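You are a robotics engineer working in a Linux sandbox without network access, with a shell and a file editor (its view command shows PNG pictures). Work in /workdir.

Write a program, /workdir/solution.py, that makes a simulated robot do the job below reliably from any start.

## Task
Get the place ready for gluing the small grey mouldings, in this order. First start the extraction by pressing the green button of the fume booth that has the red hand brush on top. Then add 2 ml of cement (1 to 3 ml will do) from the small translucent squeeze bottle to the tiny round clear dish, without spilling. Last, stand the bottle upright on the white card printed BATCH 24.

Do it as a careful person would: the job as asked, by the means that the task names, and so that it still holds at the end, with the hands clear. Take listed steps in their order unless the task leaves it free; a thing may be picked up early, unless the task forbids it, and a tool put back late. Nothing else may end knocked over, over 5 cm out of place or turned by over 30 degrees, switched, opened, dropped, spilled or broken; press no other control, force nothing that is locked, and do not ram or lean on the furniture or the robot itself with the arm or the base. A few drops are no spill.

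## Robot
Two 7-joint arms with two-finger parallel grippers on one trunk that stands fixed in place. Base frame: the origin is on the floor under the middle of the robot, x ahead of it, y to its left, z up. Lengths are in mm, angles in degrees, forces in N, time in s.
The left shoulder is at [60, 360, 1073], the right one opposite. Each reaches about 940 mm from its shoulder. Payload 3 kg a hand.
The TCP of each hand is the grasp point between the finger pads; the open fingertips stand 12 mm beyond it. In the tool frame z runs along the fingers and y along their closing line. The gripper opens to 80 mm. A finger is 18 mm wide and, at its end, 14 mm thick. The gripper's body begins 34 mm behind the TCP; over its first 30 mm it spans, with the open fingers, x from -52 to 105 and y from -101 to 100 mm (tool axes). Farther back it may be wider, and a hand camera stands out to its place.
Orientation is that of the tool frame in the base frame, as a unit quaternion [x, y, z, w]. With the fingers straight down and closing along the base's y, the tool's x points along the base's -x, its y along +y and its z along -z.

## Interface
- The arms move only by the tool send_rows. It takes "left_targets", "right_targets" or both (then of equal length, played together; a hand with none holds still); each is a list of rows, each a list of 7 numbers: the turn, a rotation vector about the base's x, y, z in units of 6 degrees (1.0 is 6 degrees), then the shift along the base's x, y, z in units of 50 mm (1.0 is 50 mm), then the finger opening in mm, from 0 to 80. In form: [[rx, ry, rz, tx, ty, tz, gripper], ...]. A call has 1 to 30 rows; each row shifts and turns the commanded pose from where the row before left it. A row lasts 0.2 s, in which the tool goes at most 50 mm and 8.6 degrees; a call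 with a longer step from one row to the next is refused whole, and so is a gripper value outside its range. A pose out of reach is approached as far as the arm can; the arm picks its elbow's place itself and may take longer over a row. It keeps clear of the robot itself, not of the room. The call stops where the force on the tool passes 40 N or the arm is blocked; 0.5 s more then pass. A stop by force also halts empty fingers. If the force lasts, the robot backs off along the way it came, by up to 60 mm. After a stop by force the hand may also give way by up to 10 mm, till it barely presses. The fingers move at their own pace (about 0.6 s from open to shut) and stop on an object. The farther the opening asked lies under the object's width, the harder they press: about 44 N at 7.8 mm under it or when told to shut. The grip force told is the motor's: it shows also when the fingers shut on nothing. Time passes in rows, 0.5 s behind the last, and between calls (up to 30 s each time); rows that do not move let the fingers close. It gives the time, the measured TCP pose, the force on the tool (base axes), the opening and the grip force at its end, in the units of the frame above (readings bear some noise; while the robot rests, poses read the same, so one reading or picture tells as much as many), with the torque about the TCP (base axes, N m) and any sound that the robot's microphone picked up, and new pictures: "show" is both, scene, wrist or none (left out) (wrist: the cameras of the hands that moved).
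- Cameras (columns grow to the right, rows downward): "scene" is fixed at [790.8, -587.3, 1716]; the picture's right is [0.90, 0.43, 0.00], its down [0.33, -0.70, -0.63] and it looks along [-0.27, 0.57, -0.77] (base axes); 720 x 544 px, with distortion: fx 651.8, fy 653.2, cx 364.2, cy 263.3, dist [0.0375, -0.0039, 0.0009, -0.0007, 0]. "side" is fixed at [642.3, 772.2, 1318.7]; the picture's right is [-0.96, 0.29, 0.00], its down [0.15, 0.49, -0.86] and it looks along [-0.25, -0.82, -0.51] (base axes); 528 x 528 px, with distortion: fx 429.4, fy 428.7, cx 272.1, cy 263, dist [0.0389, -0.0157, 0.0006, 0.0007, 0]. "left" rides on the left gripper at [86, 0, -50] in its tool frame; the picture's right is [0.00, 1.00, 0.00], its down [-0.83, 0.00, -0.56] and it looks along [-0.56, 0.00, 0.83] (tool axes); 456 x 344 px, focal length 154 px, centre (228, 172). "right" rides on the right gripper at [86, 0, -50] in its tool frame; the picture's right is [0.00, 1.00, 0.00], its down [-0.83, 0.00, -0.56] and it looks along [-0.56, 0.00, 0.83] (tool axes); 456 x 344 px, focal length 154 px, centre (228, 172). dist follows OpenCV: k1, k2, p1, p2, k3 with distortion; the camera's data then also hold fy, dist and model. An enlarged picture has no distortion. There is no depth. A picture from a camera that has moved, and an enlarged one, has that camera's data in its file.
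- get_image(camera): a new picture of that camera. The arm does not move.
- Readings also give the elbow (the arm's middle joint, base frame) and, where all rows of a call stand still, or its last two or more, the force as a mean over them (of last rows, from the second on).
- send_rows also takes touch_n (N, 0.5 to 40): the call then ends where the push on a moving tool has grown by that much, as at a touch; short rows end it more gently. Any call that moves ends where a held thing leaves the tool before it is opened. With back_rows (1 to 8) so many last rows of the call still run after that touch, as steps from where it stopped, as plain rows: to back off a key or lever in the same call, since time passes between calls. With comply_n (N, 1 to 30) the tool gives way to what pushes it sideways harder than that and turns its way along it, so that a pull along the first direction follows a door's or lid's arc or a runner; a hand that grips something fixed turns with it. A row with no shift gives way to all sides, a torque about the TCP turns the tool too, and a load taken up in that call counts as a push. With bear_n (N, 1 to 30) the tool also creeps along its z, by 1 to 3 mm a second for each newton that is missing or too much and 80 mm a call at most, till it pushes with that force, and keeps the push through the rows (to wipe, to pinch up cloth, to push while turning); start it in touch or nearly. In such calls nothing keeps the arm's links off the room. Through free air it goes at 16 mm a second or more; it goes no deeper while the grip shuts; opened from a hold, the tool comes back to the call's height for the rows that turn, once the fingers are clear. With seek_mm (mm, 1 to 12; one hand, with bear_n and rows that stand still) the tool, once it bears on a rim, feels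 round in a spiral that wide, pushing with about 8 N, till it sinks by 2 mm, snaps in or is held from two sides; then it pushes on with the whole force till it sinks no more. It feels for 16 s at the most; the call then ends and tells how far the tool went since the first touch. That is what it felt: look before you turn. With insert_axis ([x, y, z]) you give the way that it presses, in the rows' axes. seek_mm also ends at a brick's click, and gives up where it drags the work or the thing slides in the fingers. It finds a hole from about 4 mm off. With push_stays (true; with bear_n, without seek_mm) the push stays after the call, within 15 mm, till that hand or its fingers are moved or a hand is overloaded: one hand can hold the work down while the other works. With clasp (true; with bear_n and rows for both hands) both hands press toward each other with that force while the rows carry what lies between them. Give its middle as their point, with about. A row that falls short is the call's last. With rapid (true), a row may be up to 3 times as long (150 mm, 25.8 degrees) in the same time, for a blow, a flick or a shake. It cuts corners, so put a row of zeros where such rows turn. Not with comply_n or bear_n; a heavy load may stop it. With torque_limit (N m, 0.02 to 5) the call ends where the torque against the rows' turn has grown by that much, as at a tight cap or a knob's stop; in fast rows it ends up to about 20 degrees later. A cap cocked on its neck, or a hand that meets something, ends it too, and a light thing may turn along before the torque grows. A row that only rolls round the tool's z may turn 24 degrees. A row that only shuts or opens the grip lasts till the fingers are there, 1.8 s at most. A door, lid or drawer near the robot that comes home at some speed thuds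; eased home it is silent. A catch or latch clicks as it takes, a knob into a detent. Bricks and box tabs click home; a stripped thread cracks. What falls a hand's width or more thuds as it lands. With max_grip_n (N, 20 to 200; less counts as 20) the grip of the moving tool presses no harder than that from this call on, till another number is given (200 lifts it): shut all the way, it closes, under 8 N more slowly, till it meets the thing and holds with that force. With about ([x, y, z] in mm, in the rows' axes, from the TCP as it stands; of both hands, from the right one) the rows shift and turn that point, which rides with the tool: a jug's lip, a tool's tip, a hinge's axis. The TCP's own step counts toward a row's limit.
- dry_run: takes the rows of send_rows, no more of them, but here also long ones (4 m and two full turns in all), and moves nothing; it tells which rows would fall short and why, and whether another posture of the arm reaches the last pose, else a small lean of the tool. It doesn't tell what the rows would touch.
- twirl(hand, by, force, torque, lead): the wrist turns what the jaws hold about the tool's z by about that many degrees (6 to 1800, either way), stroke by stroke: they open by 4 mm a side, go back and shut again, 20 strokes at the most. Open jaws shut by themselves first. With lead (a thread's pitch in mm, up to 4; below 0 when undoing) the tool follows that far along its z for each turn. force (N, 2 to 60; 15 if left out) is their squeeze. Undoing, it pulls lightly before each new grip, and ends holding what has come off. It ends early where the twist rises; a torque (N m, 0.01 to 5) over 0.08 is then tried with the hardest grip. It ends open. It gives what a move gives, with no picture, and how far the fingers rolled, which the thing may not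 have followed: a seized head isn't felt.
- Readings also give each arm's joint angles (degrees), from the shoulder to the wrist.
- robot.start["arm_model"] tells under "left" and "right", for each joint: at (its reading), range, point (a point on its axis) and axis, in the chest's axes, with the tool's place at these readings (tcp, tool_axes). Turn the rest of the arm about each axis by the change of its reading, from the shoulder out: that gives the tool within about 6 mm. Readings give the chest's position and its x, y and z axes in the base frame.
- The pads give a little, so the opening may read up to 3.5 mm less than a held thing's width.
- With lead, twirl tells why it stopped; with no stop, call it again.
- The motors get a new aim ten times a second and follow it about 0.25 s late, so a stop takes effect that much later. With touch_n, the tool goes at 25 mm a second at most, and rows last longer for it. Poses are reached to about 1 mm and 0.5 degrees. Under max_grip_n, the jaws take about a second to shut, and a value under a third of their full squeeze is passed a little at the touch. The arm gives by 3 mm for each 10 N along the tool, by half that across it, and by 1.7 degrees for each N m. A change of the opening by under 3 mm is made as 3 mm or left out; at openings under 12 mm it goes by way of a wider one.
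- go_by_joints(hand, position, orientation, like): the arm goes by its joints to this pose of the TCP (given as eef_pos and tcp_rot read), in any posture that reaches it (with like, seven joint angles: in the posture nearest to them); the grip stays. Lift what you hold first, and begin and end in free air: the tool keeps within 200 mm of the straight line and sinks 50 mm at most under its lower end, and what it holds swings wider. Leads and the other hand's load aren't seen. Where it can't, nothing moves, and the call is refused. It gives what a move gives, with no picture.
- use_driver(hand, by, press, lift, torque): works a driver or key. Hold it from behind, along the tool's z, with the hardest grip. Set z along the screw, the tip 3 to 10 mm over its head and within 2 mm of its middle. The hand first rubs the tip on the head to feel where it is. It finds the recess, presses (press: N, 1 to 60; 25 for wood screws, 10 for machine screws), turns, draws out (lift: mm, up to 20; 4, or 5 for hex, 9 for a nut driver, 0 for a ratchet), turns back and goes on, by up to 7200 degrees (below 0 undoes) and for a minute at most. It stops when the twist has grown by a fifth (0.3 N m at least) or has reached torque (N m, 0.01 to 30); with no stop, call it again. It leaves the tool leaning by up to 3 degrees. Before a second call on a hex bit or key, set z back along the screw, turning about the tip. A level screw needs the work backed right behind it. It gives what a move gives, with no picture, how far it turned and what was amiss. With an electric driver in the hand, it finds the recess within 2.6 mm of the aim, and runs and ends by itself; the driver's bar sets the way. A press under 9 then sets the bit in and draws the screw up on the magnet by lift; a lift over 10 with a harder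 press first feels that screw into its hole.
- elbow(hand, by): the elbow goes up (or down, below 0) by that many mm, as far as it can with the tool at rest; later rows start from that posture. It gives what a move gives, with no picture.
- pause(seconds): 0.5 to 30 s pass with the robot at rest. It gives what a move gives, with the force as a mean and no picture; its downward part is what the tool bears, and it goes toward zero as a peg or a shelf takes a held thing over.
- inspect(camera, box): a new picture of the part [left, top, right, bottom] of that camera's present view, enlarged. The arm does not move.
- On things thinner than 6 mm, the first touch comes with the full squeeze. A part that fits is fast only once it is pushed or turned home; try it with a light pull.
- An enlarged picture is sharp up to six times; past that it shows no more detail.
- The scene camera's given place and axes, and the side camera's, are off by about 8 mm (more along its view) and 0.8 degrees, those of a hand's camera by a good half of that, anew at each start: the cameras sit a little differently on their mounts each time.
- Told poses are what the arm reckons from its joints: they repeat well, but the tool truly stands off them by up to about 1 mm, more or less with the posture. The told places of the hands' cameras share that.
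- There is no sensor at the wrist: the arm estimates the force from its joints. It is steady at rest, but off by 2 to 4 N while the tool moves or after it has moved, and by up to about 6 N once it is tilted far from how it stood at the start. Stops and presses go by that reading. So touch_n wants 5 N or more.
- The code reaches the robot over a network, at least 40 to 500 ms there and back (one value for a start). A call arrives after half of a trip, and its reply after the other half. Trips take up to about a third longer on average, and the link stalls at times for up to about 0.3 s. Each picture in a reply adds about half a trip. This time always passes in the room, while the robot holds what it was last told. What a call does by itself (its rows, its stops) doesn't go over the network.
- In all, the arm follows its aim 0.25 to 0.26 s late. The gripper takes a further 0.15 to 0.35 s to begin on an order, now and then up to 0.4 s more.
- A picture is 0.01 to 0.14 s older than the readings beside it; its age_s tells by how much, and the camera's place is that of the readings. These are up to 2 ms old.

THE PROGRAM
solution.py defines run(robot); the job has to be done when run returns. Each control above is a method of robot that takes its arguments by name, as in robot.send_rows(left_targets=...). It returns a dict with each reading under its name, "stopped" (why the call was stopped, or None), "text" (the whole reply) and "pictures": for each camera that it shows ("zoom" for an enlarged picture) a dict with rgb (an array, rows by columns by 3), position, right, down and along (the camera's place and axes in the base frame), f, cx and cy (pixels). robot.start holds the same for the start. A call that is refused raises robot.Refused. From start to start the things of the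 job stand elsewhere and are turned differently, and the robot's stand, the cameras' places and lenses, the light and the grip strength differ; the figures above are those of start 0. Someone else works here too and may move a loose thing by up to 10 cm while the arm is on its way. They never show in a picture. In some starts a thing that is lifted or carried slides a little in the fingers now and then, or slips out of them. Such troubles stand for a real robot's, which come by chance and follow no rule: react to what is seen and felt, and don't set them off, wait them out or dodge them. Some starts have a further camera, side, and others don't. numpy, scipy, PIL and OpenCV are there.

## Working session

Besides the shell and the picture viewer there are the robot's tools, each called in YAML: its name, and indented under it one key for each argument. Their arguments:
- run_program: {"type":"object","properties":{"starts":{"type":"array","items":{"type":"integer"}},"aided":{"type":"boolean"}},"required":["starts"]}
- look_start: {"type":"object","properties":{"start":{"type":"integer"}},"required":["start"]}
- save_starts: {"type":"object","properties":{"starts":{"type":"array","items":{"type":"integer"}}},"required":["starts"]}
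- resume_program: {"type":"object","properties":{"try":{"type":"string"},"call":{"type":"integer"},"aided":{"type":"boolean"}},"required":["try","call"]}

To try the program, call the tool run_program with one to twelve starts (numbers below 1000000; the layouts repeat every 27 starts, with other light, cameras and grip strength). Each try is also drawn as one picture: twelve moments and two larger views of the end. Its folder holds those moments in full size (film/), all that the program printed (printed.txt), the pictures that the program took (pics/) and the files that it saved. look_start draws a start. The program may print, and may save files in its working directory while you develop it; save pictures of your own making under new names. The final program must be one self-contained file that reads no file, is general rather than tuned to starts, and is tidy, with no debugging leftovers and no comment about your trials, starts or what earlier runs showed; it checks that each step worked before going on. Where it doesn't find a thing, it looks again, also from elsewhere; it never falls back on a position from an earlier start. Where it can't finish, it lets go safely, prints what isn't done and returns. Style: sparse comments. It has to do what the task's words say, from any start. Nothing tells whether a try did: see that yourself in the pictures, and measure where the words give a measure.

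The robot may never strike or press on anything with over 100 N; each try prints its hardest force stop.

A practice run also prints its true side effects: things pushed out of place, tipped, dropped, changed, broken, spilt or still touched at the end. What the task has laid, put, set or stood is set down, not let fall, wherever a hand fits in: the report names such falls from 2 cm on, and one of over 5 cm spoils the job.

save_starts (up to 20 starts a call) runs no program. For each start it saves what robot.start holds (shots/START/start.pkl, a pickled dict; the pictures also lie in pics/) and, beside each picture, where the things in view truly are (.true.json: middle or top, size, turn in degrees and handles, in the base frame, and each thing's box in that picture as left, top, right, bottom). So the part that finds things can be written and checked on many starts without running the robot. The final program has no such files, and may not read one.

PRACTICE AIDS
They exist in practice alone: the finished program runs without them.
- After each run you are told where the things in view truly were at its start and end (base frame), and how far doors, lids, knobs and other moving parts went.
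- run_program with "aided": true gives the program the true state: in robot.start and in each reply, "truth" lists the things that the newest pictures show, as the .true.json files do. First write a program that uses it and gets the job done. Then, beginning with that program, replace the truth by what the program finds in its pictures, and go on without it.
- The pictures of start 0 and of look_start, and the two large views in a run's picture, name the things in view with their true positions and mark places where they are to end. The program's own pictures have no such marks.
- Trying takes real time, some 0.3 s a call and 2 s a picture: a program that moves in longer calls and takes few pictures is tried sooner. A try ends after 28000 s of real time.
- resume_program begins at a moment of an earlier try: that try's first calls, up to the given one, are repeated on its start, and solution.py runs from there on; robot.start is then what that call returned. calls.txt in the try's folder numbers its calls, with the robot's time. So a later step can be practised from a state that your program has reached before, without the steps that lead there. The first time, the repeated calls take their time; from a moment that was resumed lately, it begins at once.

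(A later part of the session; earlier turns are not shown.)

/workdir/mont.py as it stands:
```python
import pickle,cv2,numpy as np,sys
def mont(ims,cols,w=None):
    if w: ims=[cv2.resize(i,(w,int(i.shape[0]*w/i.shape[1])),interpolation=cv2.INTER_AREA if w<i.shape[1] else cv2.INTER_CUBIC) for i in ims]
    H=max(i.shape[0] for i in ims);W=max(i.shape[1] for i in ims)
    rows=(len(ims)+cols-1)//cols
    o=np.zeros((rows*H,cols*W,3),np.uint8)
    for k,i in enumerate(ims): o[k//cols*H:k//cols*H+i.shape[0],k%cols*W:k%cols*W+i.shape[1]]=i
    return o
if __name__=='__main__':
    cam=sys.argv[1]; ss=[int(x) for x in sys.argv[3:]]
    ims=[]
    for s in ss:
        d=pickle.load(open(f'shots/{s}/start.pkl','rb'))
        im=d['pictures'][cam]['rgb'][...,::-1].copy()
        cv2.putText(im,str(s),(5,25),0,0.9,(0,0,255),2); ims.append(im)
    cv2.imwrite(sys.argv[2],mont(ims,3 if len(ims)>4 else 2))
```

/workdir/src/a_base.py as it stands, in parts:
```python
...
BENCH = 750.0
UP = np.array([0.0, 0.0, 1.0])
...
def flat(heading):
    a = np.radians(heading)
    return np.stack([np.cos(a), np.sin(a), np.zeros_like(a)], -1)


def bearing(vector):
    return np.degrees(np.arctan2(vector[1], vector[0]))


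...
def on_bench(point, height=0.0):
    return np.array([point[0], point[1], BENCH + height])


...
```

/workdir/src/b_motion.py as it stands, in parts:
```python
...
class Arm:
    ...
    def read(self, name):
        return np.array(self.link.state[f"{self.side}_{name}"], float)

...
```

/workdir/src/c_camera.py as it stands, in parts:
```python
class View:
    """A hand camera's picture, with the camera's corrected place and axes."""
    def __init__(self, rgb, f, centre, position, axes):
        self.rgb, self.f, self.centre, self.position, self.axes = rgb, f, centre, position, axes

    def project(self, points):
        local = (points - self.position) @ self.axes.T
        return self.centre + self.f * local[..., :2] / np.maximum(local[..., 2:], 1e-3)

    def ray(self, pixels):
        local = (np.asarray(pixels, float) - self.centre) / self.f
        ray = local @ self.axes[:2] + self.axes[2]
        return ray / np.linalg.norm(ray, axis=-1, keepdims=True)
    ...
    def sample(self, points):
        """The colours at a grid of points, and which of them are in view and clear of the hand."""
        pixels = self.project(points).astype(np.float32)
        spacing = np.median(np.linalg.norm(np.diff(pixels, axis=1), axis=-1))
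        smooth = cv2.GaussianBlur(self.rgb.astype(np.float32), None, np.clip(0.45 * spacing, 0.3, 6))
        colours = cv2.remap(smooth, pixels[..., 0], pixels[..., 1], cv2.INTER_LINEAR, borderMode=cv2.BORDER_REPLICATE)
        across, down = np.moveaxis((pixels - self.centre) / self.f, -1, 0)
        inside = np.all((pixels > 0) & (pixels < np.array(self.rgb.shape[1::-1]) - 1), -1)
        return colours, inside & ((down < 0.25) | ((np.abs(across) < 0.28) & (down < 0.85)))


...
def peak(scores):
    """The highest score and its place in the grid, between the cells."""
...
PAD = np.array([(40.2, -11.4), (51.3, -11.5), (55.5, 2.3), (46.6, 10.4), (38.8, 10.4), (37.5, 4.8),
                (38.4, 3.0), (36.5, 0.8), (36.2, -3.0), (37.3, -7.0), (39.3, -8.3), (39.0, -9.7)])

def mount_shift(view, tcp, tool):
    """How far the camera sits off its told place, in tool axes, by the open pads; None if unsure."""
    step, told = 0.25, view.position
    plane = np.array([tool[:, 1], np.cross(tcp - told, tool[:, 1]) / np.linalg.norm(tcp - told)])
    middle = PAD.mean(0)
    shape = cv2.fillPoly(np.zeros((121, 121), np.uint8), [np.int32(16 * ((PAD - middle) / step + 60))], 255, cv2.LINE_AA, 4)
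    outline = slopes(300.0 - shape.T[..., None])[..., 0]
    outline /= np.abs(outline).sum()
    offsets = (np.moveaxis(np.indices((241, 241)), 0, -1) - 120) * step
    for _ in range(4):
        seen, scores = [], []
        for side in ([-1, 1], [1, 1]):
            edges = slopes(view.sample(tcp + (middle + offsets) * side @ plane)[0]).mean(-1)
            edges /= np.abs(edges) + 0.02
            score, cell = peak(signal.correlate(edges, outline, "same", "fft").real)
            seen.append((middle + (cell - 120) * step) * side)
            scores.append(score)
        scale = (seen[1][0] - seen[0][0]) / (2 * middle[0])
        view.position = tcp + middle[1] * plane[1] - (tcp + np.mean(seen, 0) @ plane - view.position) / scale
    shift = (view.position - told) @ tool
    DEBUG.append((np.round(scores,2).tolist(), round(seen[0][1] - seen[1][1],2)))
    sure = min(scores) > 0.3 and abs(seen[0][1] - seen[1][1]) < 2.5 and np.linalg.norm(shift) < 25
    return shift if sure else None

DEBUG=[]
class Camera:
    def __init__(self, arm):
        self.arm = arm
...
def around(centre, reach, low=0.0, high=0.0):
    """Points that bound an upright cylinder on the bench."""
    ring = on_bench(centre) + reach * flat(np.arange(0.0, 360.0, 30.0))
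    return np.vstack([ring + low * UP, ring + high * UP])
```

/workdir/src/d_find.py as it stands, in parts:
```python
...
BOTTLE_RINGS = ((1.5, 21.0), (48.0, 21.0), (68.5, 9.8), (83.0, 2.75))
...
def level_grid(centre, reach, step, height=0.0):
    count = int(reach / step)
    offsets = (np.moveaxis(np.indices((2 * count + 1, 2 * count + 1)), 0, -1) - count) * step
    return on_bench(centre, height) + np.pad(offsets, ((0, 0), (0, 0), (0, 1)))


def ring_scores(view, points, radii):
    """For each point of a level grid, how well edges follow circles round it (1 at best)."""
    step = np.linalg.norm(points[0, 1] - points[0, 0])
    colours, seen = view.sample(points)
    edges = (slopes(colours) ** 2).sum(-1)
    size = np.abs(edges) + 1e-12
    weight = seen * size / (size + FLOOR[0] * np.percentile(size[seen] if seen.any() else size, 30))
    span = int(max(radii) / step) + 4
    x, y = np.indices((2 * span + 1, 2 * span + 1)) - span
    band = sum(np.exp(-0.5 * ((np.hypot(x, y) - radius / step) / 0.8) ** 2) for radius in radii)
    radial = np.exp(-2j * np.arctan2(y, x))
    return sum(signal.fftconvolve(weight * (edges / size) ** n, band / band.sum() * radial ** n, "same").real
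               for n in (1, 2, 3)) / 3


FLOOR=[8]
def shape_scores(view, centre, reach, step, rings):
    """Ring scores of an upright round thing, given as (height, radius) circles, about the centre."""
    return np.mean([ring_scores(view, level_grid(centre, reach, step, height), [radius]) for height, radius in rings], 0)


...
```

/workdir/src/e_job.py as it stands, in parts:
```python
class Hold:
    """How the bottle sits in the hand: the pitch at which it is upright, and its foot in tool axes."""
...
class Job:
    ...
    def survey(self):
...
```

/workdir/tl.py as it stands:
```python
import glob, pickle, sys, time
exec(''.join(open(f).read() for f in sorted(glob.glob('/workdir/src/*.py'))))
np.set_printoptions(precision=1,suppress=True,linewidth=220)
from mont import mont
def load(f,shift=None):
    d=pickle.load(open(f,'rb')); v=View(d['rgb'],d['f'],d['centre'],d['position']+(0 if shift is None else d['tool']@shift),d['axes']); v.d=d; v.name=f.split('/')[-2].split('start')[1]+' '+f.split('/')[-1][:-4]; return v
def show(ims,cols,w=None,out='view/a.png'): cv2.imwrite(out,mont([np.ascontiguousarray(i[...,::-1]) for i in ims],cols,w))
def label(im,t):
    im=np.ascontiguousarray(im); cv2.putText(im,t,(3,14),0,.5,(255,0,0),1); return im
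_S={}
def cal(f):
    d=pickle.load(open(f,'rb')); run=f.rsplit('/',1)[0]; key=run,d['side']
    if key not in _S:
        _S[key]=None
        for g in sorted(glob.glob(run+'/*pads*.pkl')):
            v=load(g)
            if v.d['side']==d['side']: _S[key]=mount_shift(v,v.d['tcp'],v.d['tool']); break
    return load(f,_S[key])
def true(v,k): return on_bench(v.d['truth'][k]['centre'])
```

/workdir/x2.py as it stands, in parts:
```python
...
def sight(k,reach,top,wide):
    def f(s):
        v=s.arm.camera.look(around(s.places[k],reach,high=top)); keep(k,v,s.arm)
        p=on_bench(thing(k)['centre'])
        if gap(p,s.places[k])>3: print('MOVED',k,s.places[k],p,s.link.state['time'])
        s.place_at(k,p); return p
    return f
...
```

```bash
cd /workdir && python - <<'EOF'
import re
s=open('src/c_camera.py').read()
s=s.replace('''        self.rgb, self.f, self.centre, self.position, self.axes = rgb, f, centre, position, axes
''','''        self.rgb, self.f, self.centre, self.position, self.axes = rgb, f, centre, position, axes
        self.hide_hand = True

    def reframed(self, origin, frame):
        """The same view in a world where the frame stands on the bench, with the hand in sight."""
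        view = View(self.rgb, self.f, self.centre, (self.position - origin) @ frame + BENCH * UP, self.axes @ frame)
        view.hide_hand = False
        return view
''')
s=s.replace('''        return colours, inside & ((down < 0.25) | ((np.abs(across) < 0.28) & (down < 0.85)))''','''        hand = (down > 0.25) & ((np.abs(across) > 0.28) | (down > 0.85))
        return colours, inside & ~(hand & self.hide_hand)''')
open('src/c_camera.py','w').write(s)
EOF
cat > t_hold.py <<'EOF'
from tl import *
def framed(v):
    p,foot=v.d['hold']; H=Hold(p,foot); return v.reframed(v.d['tcp']+v.d['tool']@foot, v.d['tool']@H.axes.T)
if __name__=='__main__':
  for f in sorted(glob.glob('runs/01[78]_start*/*holdopen.pkl')+glob.glob('runs/01[78]_start*/*holdlifted.pkl')):
    v=framed(cal(f)); o=f[13:-4].ljust(22)+str(v.position-BENCH*UP)
    for h,rs,reach,step in((83,np.arange(2.2,3.4,.05),9,.08),(83,np.arange(1.2,2,.05),9,.08),(68.5,np.arange(9,11,.1),18,.2),(68.5,np.arange(7.6,9,.1),18,.2),(48,np.arange(19,23,.2),30,.3)):
        P=level_grid(np.zeros(2),reach,step,h); b=max((peak(ring_scores(v,P,[r]))+(r,) for r in rs),key=lambda x:x[0])
        o+=f' | {b[0]:.2f} r{b[2]:.2f} {P[0,0,:2]+b[1]*step}'
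    print(o)
EOF
python t_hold.py
```

```text
t0/12_holdopen        [-12.1  -4.7 128.4] | 0.48 r2.70 [-1.9 -0.3] | 0.93 r1.65 [-1.9 -0.4] | 0.35 r9.50 [-2.3 -0.3] | 0.25 r9.00 [-1.7 -0.7] | 0.77 r20.40 [-2.3 -0.2]
t0/13_holdlifted      [-12.1  -4.7 128.4] | 0.52 r2.70 [-2.  -0.4] | 0.96 r1.65 [-2.  -0.5] | 0.33 r9.50 [-2.3 -0.5] | 0.23 r9.00 [-1.8 -0.9] | 0.80 r20.60 [-2.3 -0.2]
t28/12_holdopen       [-11.3  -0.7 130.3] | 0.66 r2.65 [-2.1  0.3] | 0.94 r1.65 [-2.1  0.3] | 0.62 r10.70 [-6.2  0.4] | 0.33 r8.70 [-7.4 -1.4] | 0.71 r20.60 [-2.3  0.6]
t28/13_holdlifted     [-11.3  -0.7 130.3] | 0.66 r2.65 [-2.  -0.5] | 0.93 r1.65 [-2.  -0.5] | 0.63 r10.70 [-6.  -0.1] | 0.34 r9.00 [-7.5  0.9] | 0.74 r20.40 [-2.1 -0.2]
t34/13_holdopen       [-22.1  -2.8 142.9] | 0.58 r2.65 [-1.8 -0.7] | 0.90 r1.60 [-1.8 -0.8] | 0.26 r9.30 [-2.2 -0.8] | 0.24 r8.40 [-1.8 -0.8] | 0.53 r20.40 [-2.3 -1. ]
t34/14_holdlifted     [-22.1  -2.8 142.9] | 0.56 r2.65 [-1.8 -0.3] | 0.87 r1.60 [-1.8 -0.3] | 0.27 r9.30 [-2.1 -0.2] | 0.22 r9.00 [-2.5 -0.1] | 0.58 r20.20 [-2.5 -0. ]
t35/12_holdopen       [-15.9  -4.  138.3] | 0.53 r2.65 [-1.1  1.2] | 0.90 r1.65 [-1.   1.2] | 0.46 r10.80 [-7.1 -1. ] | 0.31 r9.00 [-8.2 -2.6] | 0.69 r20.60 [-1.3  0.8]
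t35/13_holdlifted     [-15.9  -4.  138.3] | 0.53 r2.65 [-1.1  0.7] | 0.89 r1.65 [-1.1  0.7] | 0.47 r10.80 [-7.2 -1.5] | 0.33 r8.90 [-8.2 -3.3] | 0.69 r20.60 [-1.4  0.2]
t38/12_holdopen       [-12.2   5.7 128.6] | 0.85 r2.65 [-2.4 -0.1] | 0.97 r1.60 [-2.4 -0.1] | 0.37 r10.90 [-6.2  1.4] | 0.26 r9.00 [-2.1  0.3] | 0.71 r20.40 [-2.3  0.1]
t38/13_holdlifted     [-12.2   5.7 128.6] | 0.87 r2.65 [-2.1  0.1] | 0.97 r1.60 [-2.1  0.1] | 0.34 r9.50 [-2.4  0. ] | 0.26 r8.50 [-1.3 -0.3] | 0.66 r20.20 [-2.3 -0.1]
t41/12_holdopen       [ -9.2  -2.2 133. ] | 0.80 r2.65 [-1.7  0.1] | 0.95 r1.65 [-1.7  0.1] | 0.48 r10.80 [-5.  -0.3] | 0.31 r8.60 [-4.9 -2.5] | 0.65 r20.40 [-1.6  0.3]
t41/13_holdlifted     [ -9.2  -2.2 133. ] | 0.72 r2.65 [-1.7 -0.3] | 0.94 r1.60 [-1.7 -0.3] | 0.50 r10.80 [-5.1 -0.6] | 0.30 r8.60 [-5.  -2.8] | 0.65 r20.40 [-1.7 -0.1]
t43/12_holdopen       [-10.2  -3.2 126.6] | 0.82 r2.75 [-1.2  0.3] | 0.96 r1.65 [-1.2  0.4] | 0.47 r10.90 [-4.9 -1.7] | 0.26 r8.70 [-1.7 -0.8] | 0.65 r20.60 [-1.1  0.4]
t43/13_holdlifted     [-10.2  -3.2 126.6] | 0.80 r2.75 [-1.   0.2] | 0.95 r1.65 [-1.   0.2] | 0.45 r10.90 [-4.9 -2. ] | 0.26 r7.60 [-1.2  0. ] | 0.72 r20.60 [-0.9 -0. ]
```

```bash
cd /workdir && cat > t_cal.py <<'EOF'
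from tl import *
import tl
from t_hold import framed
P0=PAD.copy()
def loc(v,c,reach,step,rings):
    S=shape_scores(v,c,reach,step,rings); P=level_grid(c,reach,step); sc,cell=peak(S); return on_bench(P[0,0,:2]+cell*step)
for sc,dn in eval(sys.argv[1]):
    PAD[:]=P0*sc+[0,dn]; tl._S.clear(); E={k:[] for k in('hold','rad','bottle','dishclose','dish','survey')}
    for r in sorted(glob.glob('runs/01[78]_start*')):
        v=framed(cal(glob.glob(r+'/*holdopen.pkl')[0])); E['hold'].append(loc(v,np.zeros(2),9,.1,((83,1.63),))[:2])
        P=level_grid(np.zeros(2),9,.06,83); E['rad'].append([max(np.arange(1.4,1.9,.02),key=lambda r:ring_scores(v,P,[r]).max())*10])
        for k,f,n,R in(('bottle',sorted(glob.glob(r+'/*_bottle.pkl'))[0],'bottle',BOTTLE_RINGS),('dishclose',glob.glob(r+'/*dishclose.pkl')[0],'dish',((7,17),(4,15.2))),('dish',sorted(glob.glob(r+'/*_dish.pkl'))[1],'dish',((7,17),(4,15.2))),('survey',sorted(glob.glob(r+'/*survey.pkl'))[1],'bottle',BOTTLE_RINGS)):
            v=cal(f); t=true(v,n); e=loc(v,t,27,.3,R)-t; y=v.d['tool'][:,1]; E[k].append([e@np.cross(UP,y),e@y])
    print(sc,dn,'shift',np.mean([s for s in tl._S.values() if s is not None],0),*[f'{k} {np.mean(e,0)}±{np.std(e,0)}' for k,e in E.items()])
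EOF
python t_cal.py "((1,0),(1.03,0),(1.03,1.5),(1.03,-1.5))"
```

```text
1 0 shift [-5.4  1.9  0.3] hold [-1.8  0.1]±[0.5 0.6] rad [16.4]±[0.2] bottle [-0.4 -0.2]±[0.8 0.5] dishclose [-0.4 -0.4]±[0.4 0.6] dish [-0.8 -0.2]±[0.5 0.3] survey [ 0.3 -0.1]±[0.5 1.2]
1.03 0 shift [-2.9  1.9 -1.1] hold [-1.5  0.1]±[0.5 0.6] rad [17.3]±[0.2] bottle [ 2.8 -0.1]±[0.9 0.5] dishclose [ 1.7 -0.3]±[0.7 0.7] dish [0.6 0.2]±[0.5 0.7] survey [2.6 0.6]±[0.6 1.5]
1.03 1.5 shift [-3.7  1.9 -2.4] hold [-3.   0.1]±[0.5 0.6] rad [17.3]±[0.3] bottle [ 1.1 -0.1]±[0.9 0.5] dishclose [ 0.6 -0.3]±[0.7 0.9] dish [-0.8  0.2]±[0.5 0.7] survey [1.6 0.9]±[0.7 1.8]
1.03 -1.5 shift [-2.2  1.9  0.1] hold [0.1 0.2]±[0.5 0.6] rad [17.3]±[0.2] bottle [ 4.5 -0.1]±[0.9 0.5] dishclose [ 2.8 -0.3]±[0.5 0.6] dish [1.7 0.1]±[0.3 0.4] survey [3.5 0.3]±[0.6 1.3]
```

```bash
cd /workdir && python t_cal.py "((.985,-1.6),)" && python - <<'EOF'
import numpy as np
PAD = np.array([(40.2, -11.4), (51.3, -11.5), (55.5, 2.3), (46.6, 10.4), (38.8, 10.4), (37.5, 4.8),
                (38.4, 3.0), (36.5, 0.8), (36.2, -3.0), (37.3, -7.0), (39.3, -8.3), (39.0, -9.7)])
print([tuple(np.round(p,1).tolist()) for p in PAD*.985+[0,-1.6]])
EOF
```

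```text
0.985 -1.6 shift [-5.8  1.9  2.5] hold [-0.2  0.1]±[0.4 0.6] rad [16.]±[0.2] bottle [-0.  -0.2]±[0.9 0.5] dishclose [-0.2 -0.3]±[0.4 0.6] dish [ 0.  -0.1]±[0.4 0.2] survey [ 0.3 -0.8]±[0.5 1.1]
[(39.6, -12.8), (50.5, -12.9), (54.7, 0.7), (45.9, 8.6), (38.2, 8.6), (36.9, 3.1), (37.8, 1.4), (36.0, -0.8), (35.7, -4.6), (36.7, -8.5), (38.7, -9.8), (38.4, -11.2)]
```

```bash
cd /workdir && python - <<'EOF'
s=open('src/c_camera.py').read()
a=s.index('PAD = np.array'); b=s.index('def mount_shift')
s=s[:a]+'''PAD = np.array([(39.6, -12.8), (50.5, -12.9), (54.7, 0.7), (45.9, 8.6), (38.2, 8.6), (36.9, 3.1),
                (37.8, 1.4), (36.0, -0.8), (35.7, -4.6), (36.7, -8.5), (38.7, -9.8), (38.4, -11.2)])


'''+s[b:]
s=s.replace("    DEBUG.append((np.round(scores,2).tolist(), round(seen[0][1] - seen[1][1],2)))\n","").replace("\nDEBUG=[]\n","\n\n")
open('src/c_camera.py','w').write(s)
s=open('src/d_find.py').read()
s=s.replace("FLOOR[0] *","6 *").replace("FLOOR=[8]\n","")
open('src/d_find.py','w').write(s)
EOF
cat > t_lev.py <<'EOF'
from tl import *
from t_hold import framed
ims=[]
for r in sorted(glob.glob('runs/01[78]_start*'))[:6]:
  for tag in('lifted','set'):
    v=framed(cal(glob.glob(r+f'/*hold{tag}.pkl')[0]))
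    P=level_grid(np.zeros(2),26,.13,16); c=v.sample(P)[0]; lo,hi=np.percentile(c[40:-40,40:-40],[5,90]); ims.append(label(np.clip((c-lo)/(hi-lo)*200+25,0,255).astype(np.uint8),r[-2:]+tag))
show(ims,4)
EOF
python t_lev.py
```

```text
(no output)
```

View /workdir/view/a.png

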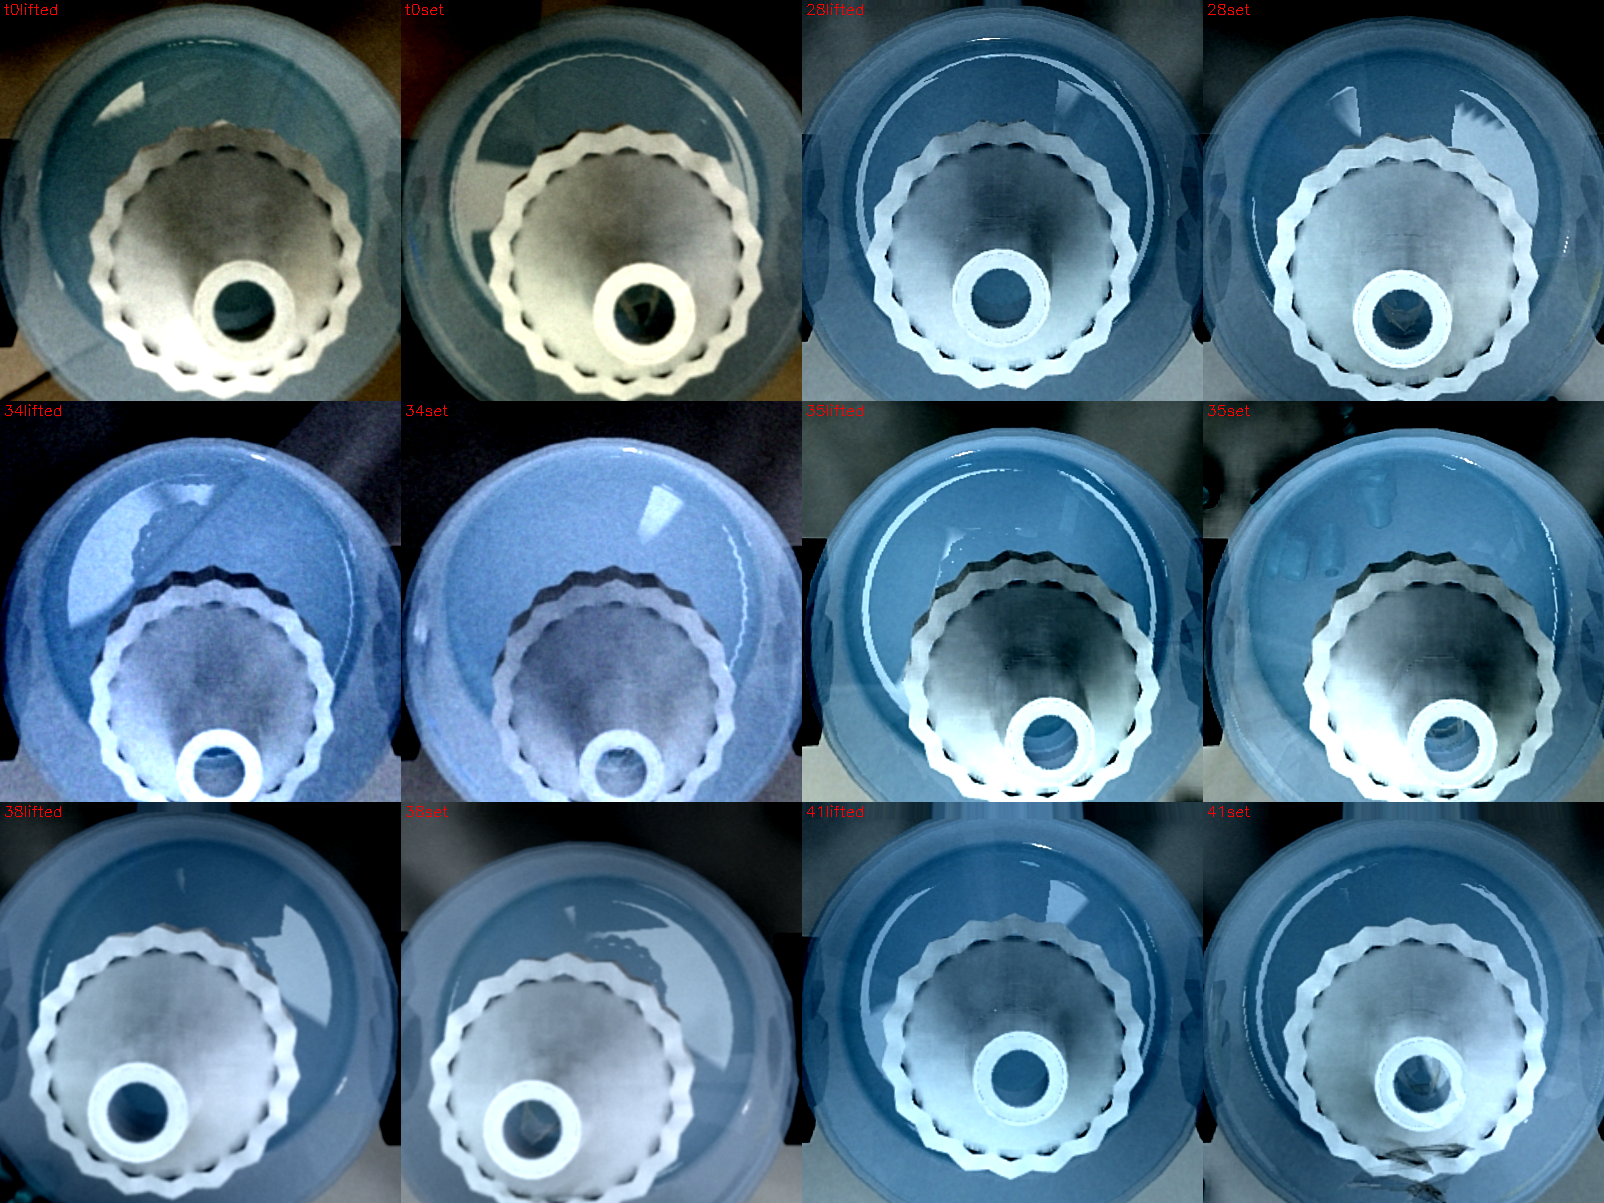

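```bash
cd /workdir && cat > t_lev2.py <<'EOF'
from tl import *
ims=[]
for r in sorted(glob.glob('runs/01[78]_start*'))[:6]:
  for f in sorted(glob.glob(r+'/*_bottle.pkl')):
    v=cal(f); t=true(v,'bottle'); z0=2.0*(f==sorted(glob.glob(r+'/*_bottle.pkl'))[-1])
    R=[(h+z0,q) for h,q in((1.5,21),(48,21),(68.5,9.8),(83,2.75),(83,1.6))]
    S=shape_scores(v,t,27,.25,R); sc,cell=peak(S); c=on_bench(level_grid(t,27,.25)[0,0,:2]+cell*.25,z0)
    b=bearing(c-v.position); A=np.arange(-180,180,.9); H=np.arange(36,-4,-.1)
    P=c+20.2*flat(b+A)[None]+H[:,None,None]*UP
    col=v.sample(P)[0]; lo,hi=np.percentile(col,[3,92]); ims.append(label(np.clip((col-lo)/(hi-lo)*200+25,0,255).astype(np.uint8),f[-22:]))
show(ims,4)
EOF
python t_lev2.py
```

```text
(no output)
```

View /workdir/view/a.png

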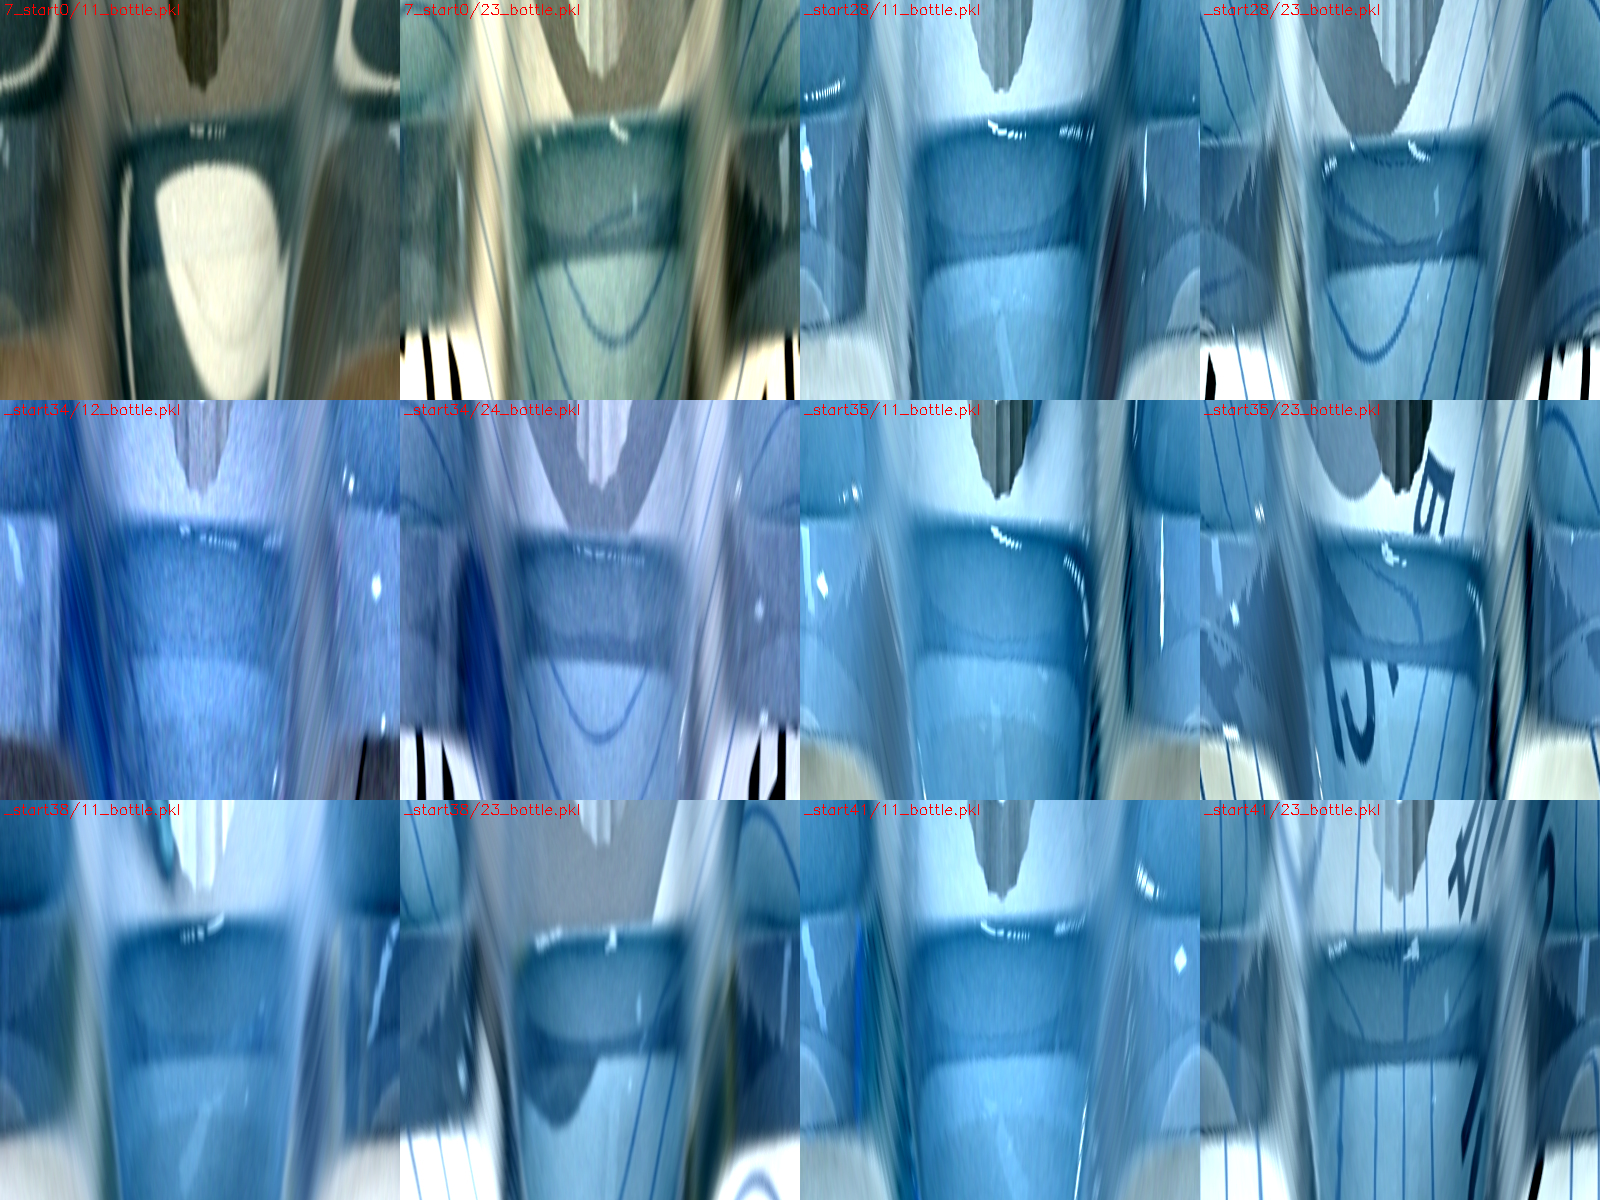

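```bash
cd /workdir && cat > t_lev3.py <<'EOF'
from tl import *
out=np.full((7*170,1500,3),255,np.uint8)
H=np.arange(34,-4,-.05)
for i,r in enumerate(sorted(glob.glob('runs/01[78]_start*'))):
  res=[]
  for k,f in enumerate(sorted(glob.glob(r+'/*_bottle.pkl'))):
    v=cal(f); t=true(v,'bottle'); z0=2.0*k
    R=[(h+z0,q) for h,q in((1.5,21),(48,21),(68.5,9.8),(83,2.75),(83,1.6))]
    S=shape_scores(v,t,27,.25,R); sc,cell=peak(S); c=on_bench(level_grid(t,27,.25)[0,0,:2]+cell*.25,z0)
    b=bearing(c-v.position); row=[]
    for j,a0 in enumerate((0,180)):
        A=a0+np.arange(-20,20.1,.5); P=c+20.2*flat(b+A)[None]+H[:,None,None]*UP
        col=np.log(v.sample(P)[0][...,0]+10); g=np.median(ndimage.gaussian_filter1d(col,3,axis=0,order=1),1)*20
        pts=np.int32(np.c_[j*750+np.arange(len(H))*.97,i*170+85-np.clip(g*200,-80,80)]); cv2.polylines(out,[pts],False,((0,0,255),(255,0,0))[k])
        def ext(lo,hi,s): m=(H>lo)&(H<hi); return H[m][np.argmax(s*g[m])]
        row+= [ext(20,28,-1),ext(8,13,1)] if j==0 else [ext(20,28,1)]
    res.append(row); 
  cv2.putText(out,r[-2:],(5,i*170+20),0,.6,(0,0,0),1)
  res=np.array(res); print(r,np.round(res,2).tolist(),np.round(res[0]-res[1],2).tolist()); print(''.join(l for l in open(r+'/printed.txt') if 'cycle' in l),end='')
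for h in range(0,34,5):
    for j in(0,1): x=int(j*750+(34-h)*20*.97); out[:,x]=200; cv2.putText(out,str(h),(x,12),0,.5,(0,0,0),1)
cv2.imwrite('view/a.png',out)
EOF
python t_lev3.py
```

```text
runs/017_start0 [[22.35, 9.7, 24.25], [23.4, 10.35, 24.5]] [-1.05, -0.65, -0.25]
runs/018_start28 [[24.5, 10.4, 24.55], [22.6, 9.7, 22.1]] [1.9, 0.7, 2.45]
 cycle depth 2.04 low 9.9 high 19.3 19.1 given 1.21
 cycle depth 2.46 low 9.7 high 19.0 19.0 given 2.24
runs/018_start34 [[23.55, 10.05, 24.6], [22.0, 9.85, 23.5]] [1.55, 0.2, 1.1]
 cycle depth 1.90 low 11.1 high 19.8 20.6 given 1.25
 cycle depth 2.36 low 14.9 high 20.6 21.1 given 1.93
runs/018_start35 [[24.0, 10.0, 24.25], [22.75, 9.55, 22.9]] [1.25, 0.45, 1.35]
 cycle depth 2.19 low 8.3 high 19.7 20.1 given 1.50
 cycle depth 4.10 low 13.3 high 20.1 20.5 given 2.29
runs/018_start38 [[24.15, 10.25, 24.55], [22.3, 10.3, 23.1]] [1.85, -0.05, 1.45]
 cycle depth 2.06 low 12.8 high 20.4 20.8 given 1.08
 cycle depth 2.00 low 12.7 high 20.8 20.5 given 1.94
runs/018_start41 [[24.3, 10.25, 24.4], [22.8, 9.65, 22.9]] [1.5, 0.6, 1.5]
 cycle depth 2.19 low 10.0 high 18.6 18.5 given 1.14
 cycle depth 2.33 low 10.3 high 19.0 18.8 given 2.07
runs/018_start43 [[24.35, 10.05, 23.5], [21.65, 9.5, 21.6]] [2.7, 0.55, 1.9]
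 cycle depth 1.88 low 13.8 high 21.9 21.1 given 1.00
 cycle depth 1.70 low 9.3 high 21.2 21.0 given 2.29
```

View /workdir/view/a.png

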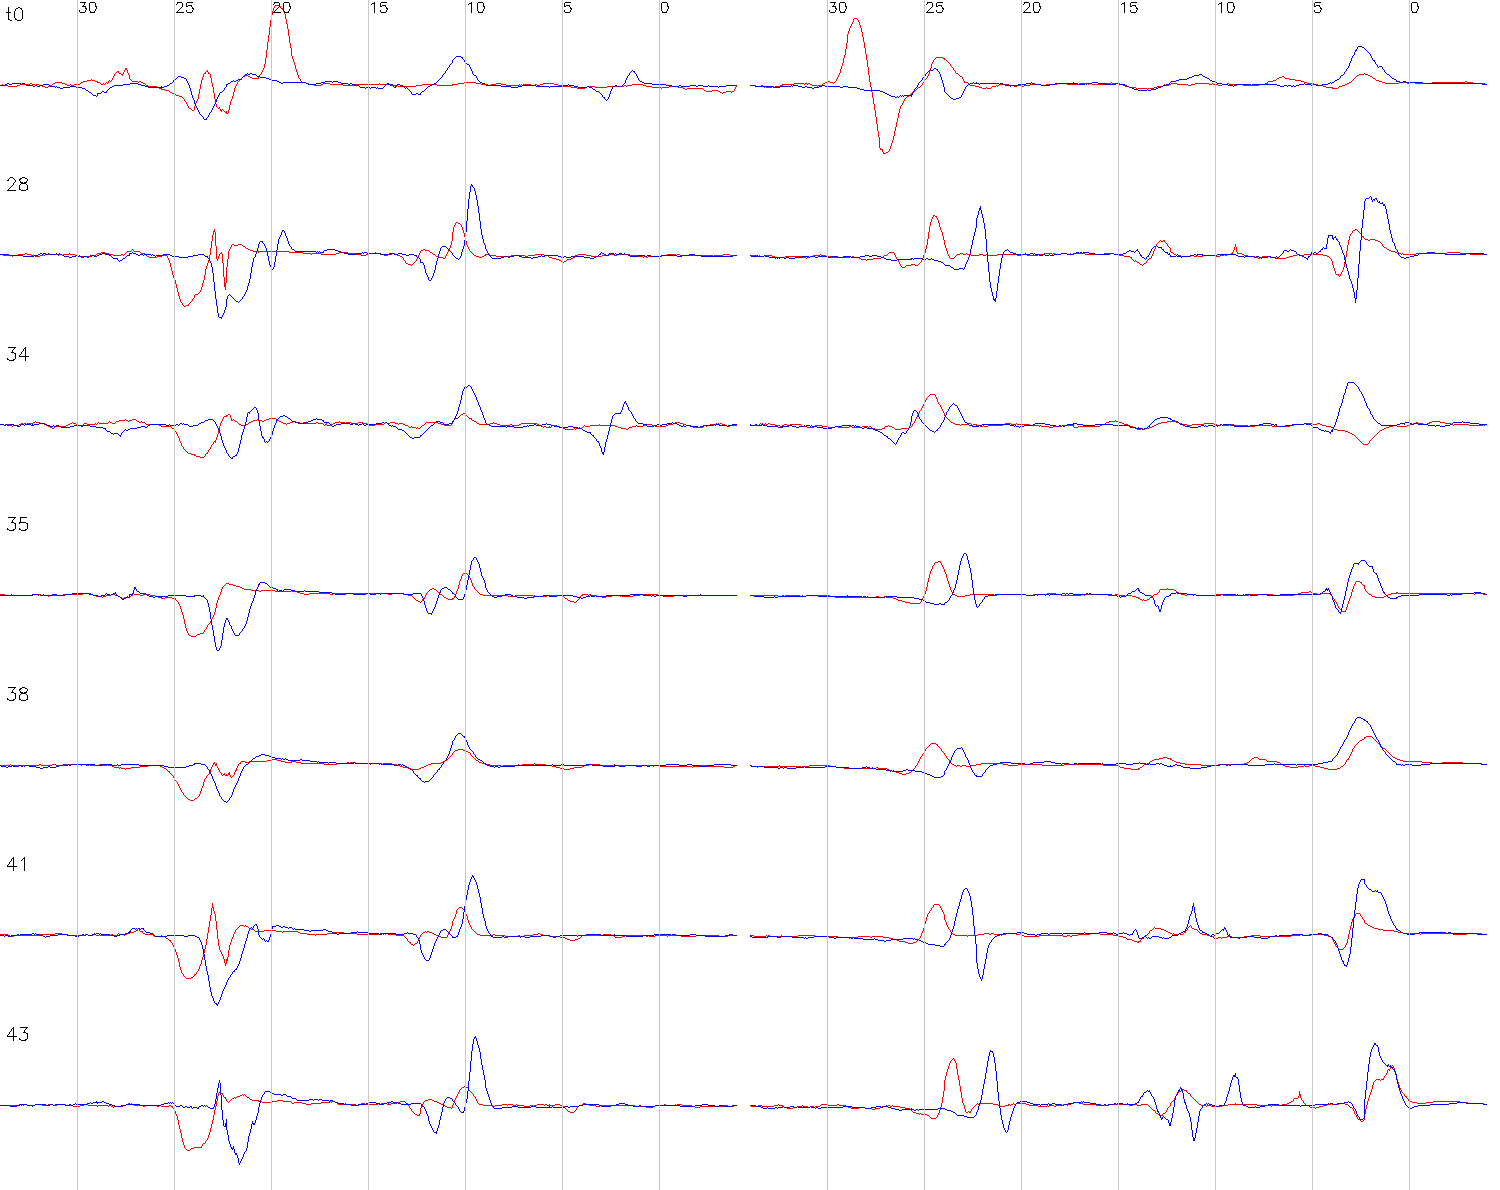

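```bash
cd /workdir && cat > t_d2.py <<'EOF'
from tl import *
ims=[]
for r in sorted(glob.glob('runs/018_start*')):
  for f in glob.glob(r+'/*dishclose.pkl')+sorted(glob.glob(r+'/*_dish.pkl'))[:1]+glob.glob(r+'/*_pour.pkl')+glob.glob(r+'/*poured.pkl')+glob.glob(r+'/*after.pkl'):
    v=cal(f); p=v.project(around(true(v,'dish'),23,0,7)); lo=p.min(0); hi=p.max(0); m=(lo+hi)/2; s=320/(hi-lo).max()
    ims.append(label(cv2.warpAffine(v.rgb,np.c_[np.eye(2)*s,[160,140]-m*s],(320,280),flags=cv2.INTER_CUBIC),f[14:-4]))
show(ims,5)
EOF
python t_d2.py
```

```text
(no output)
```

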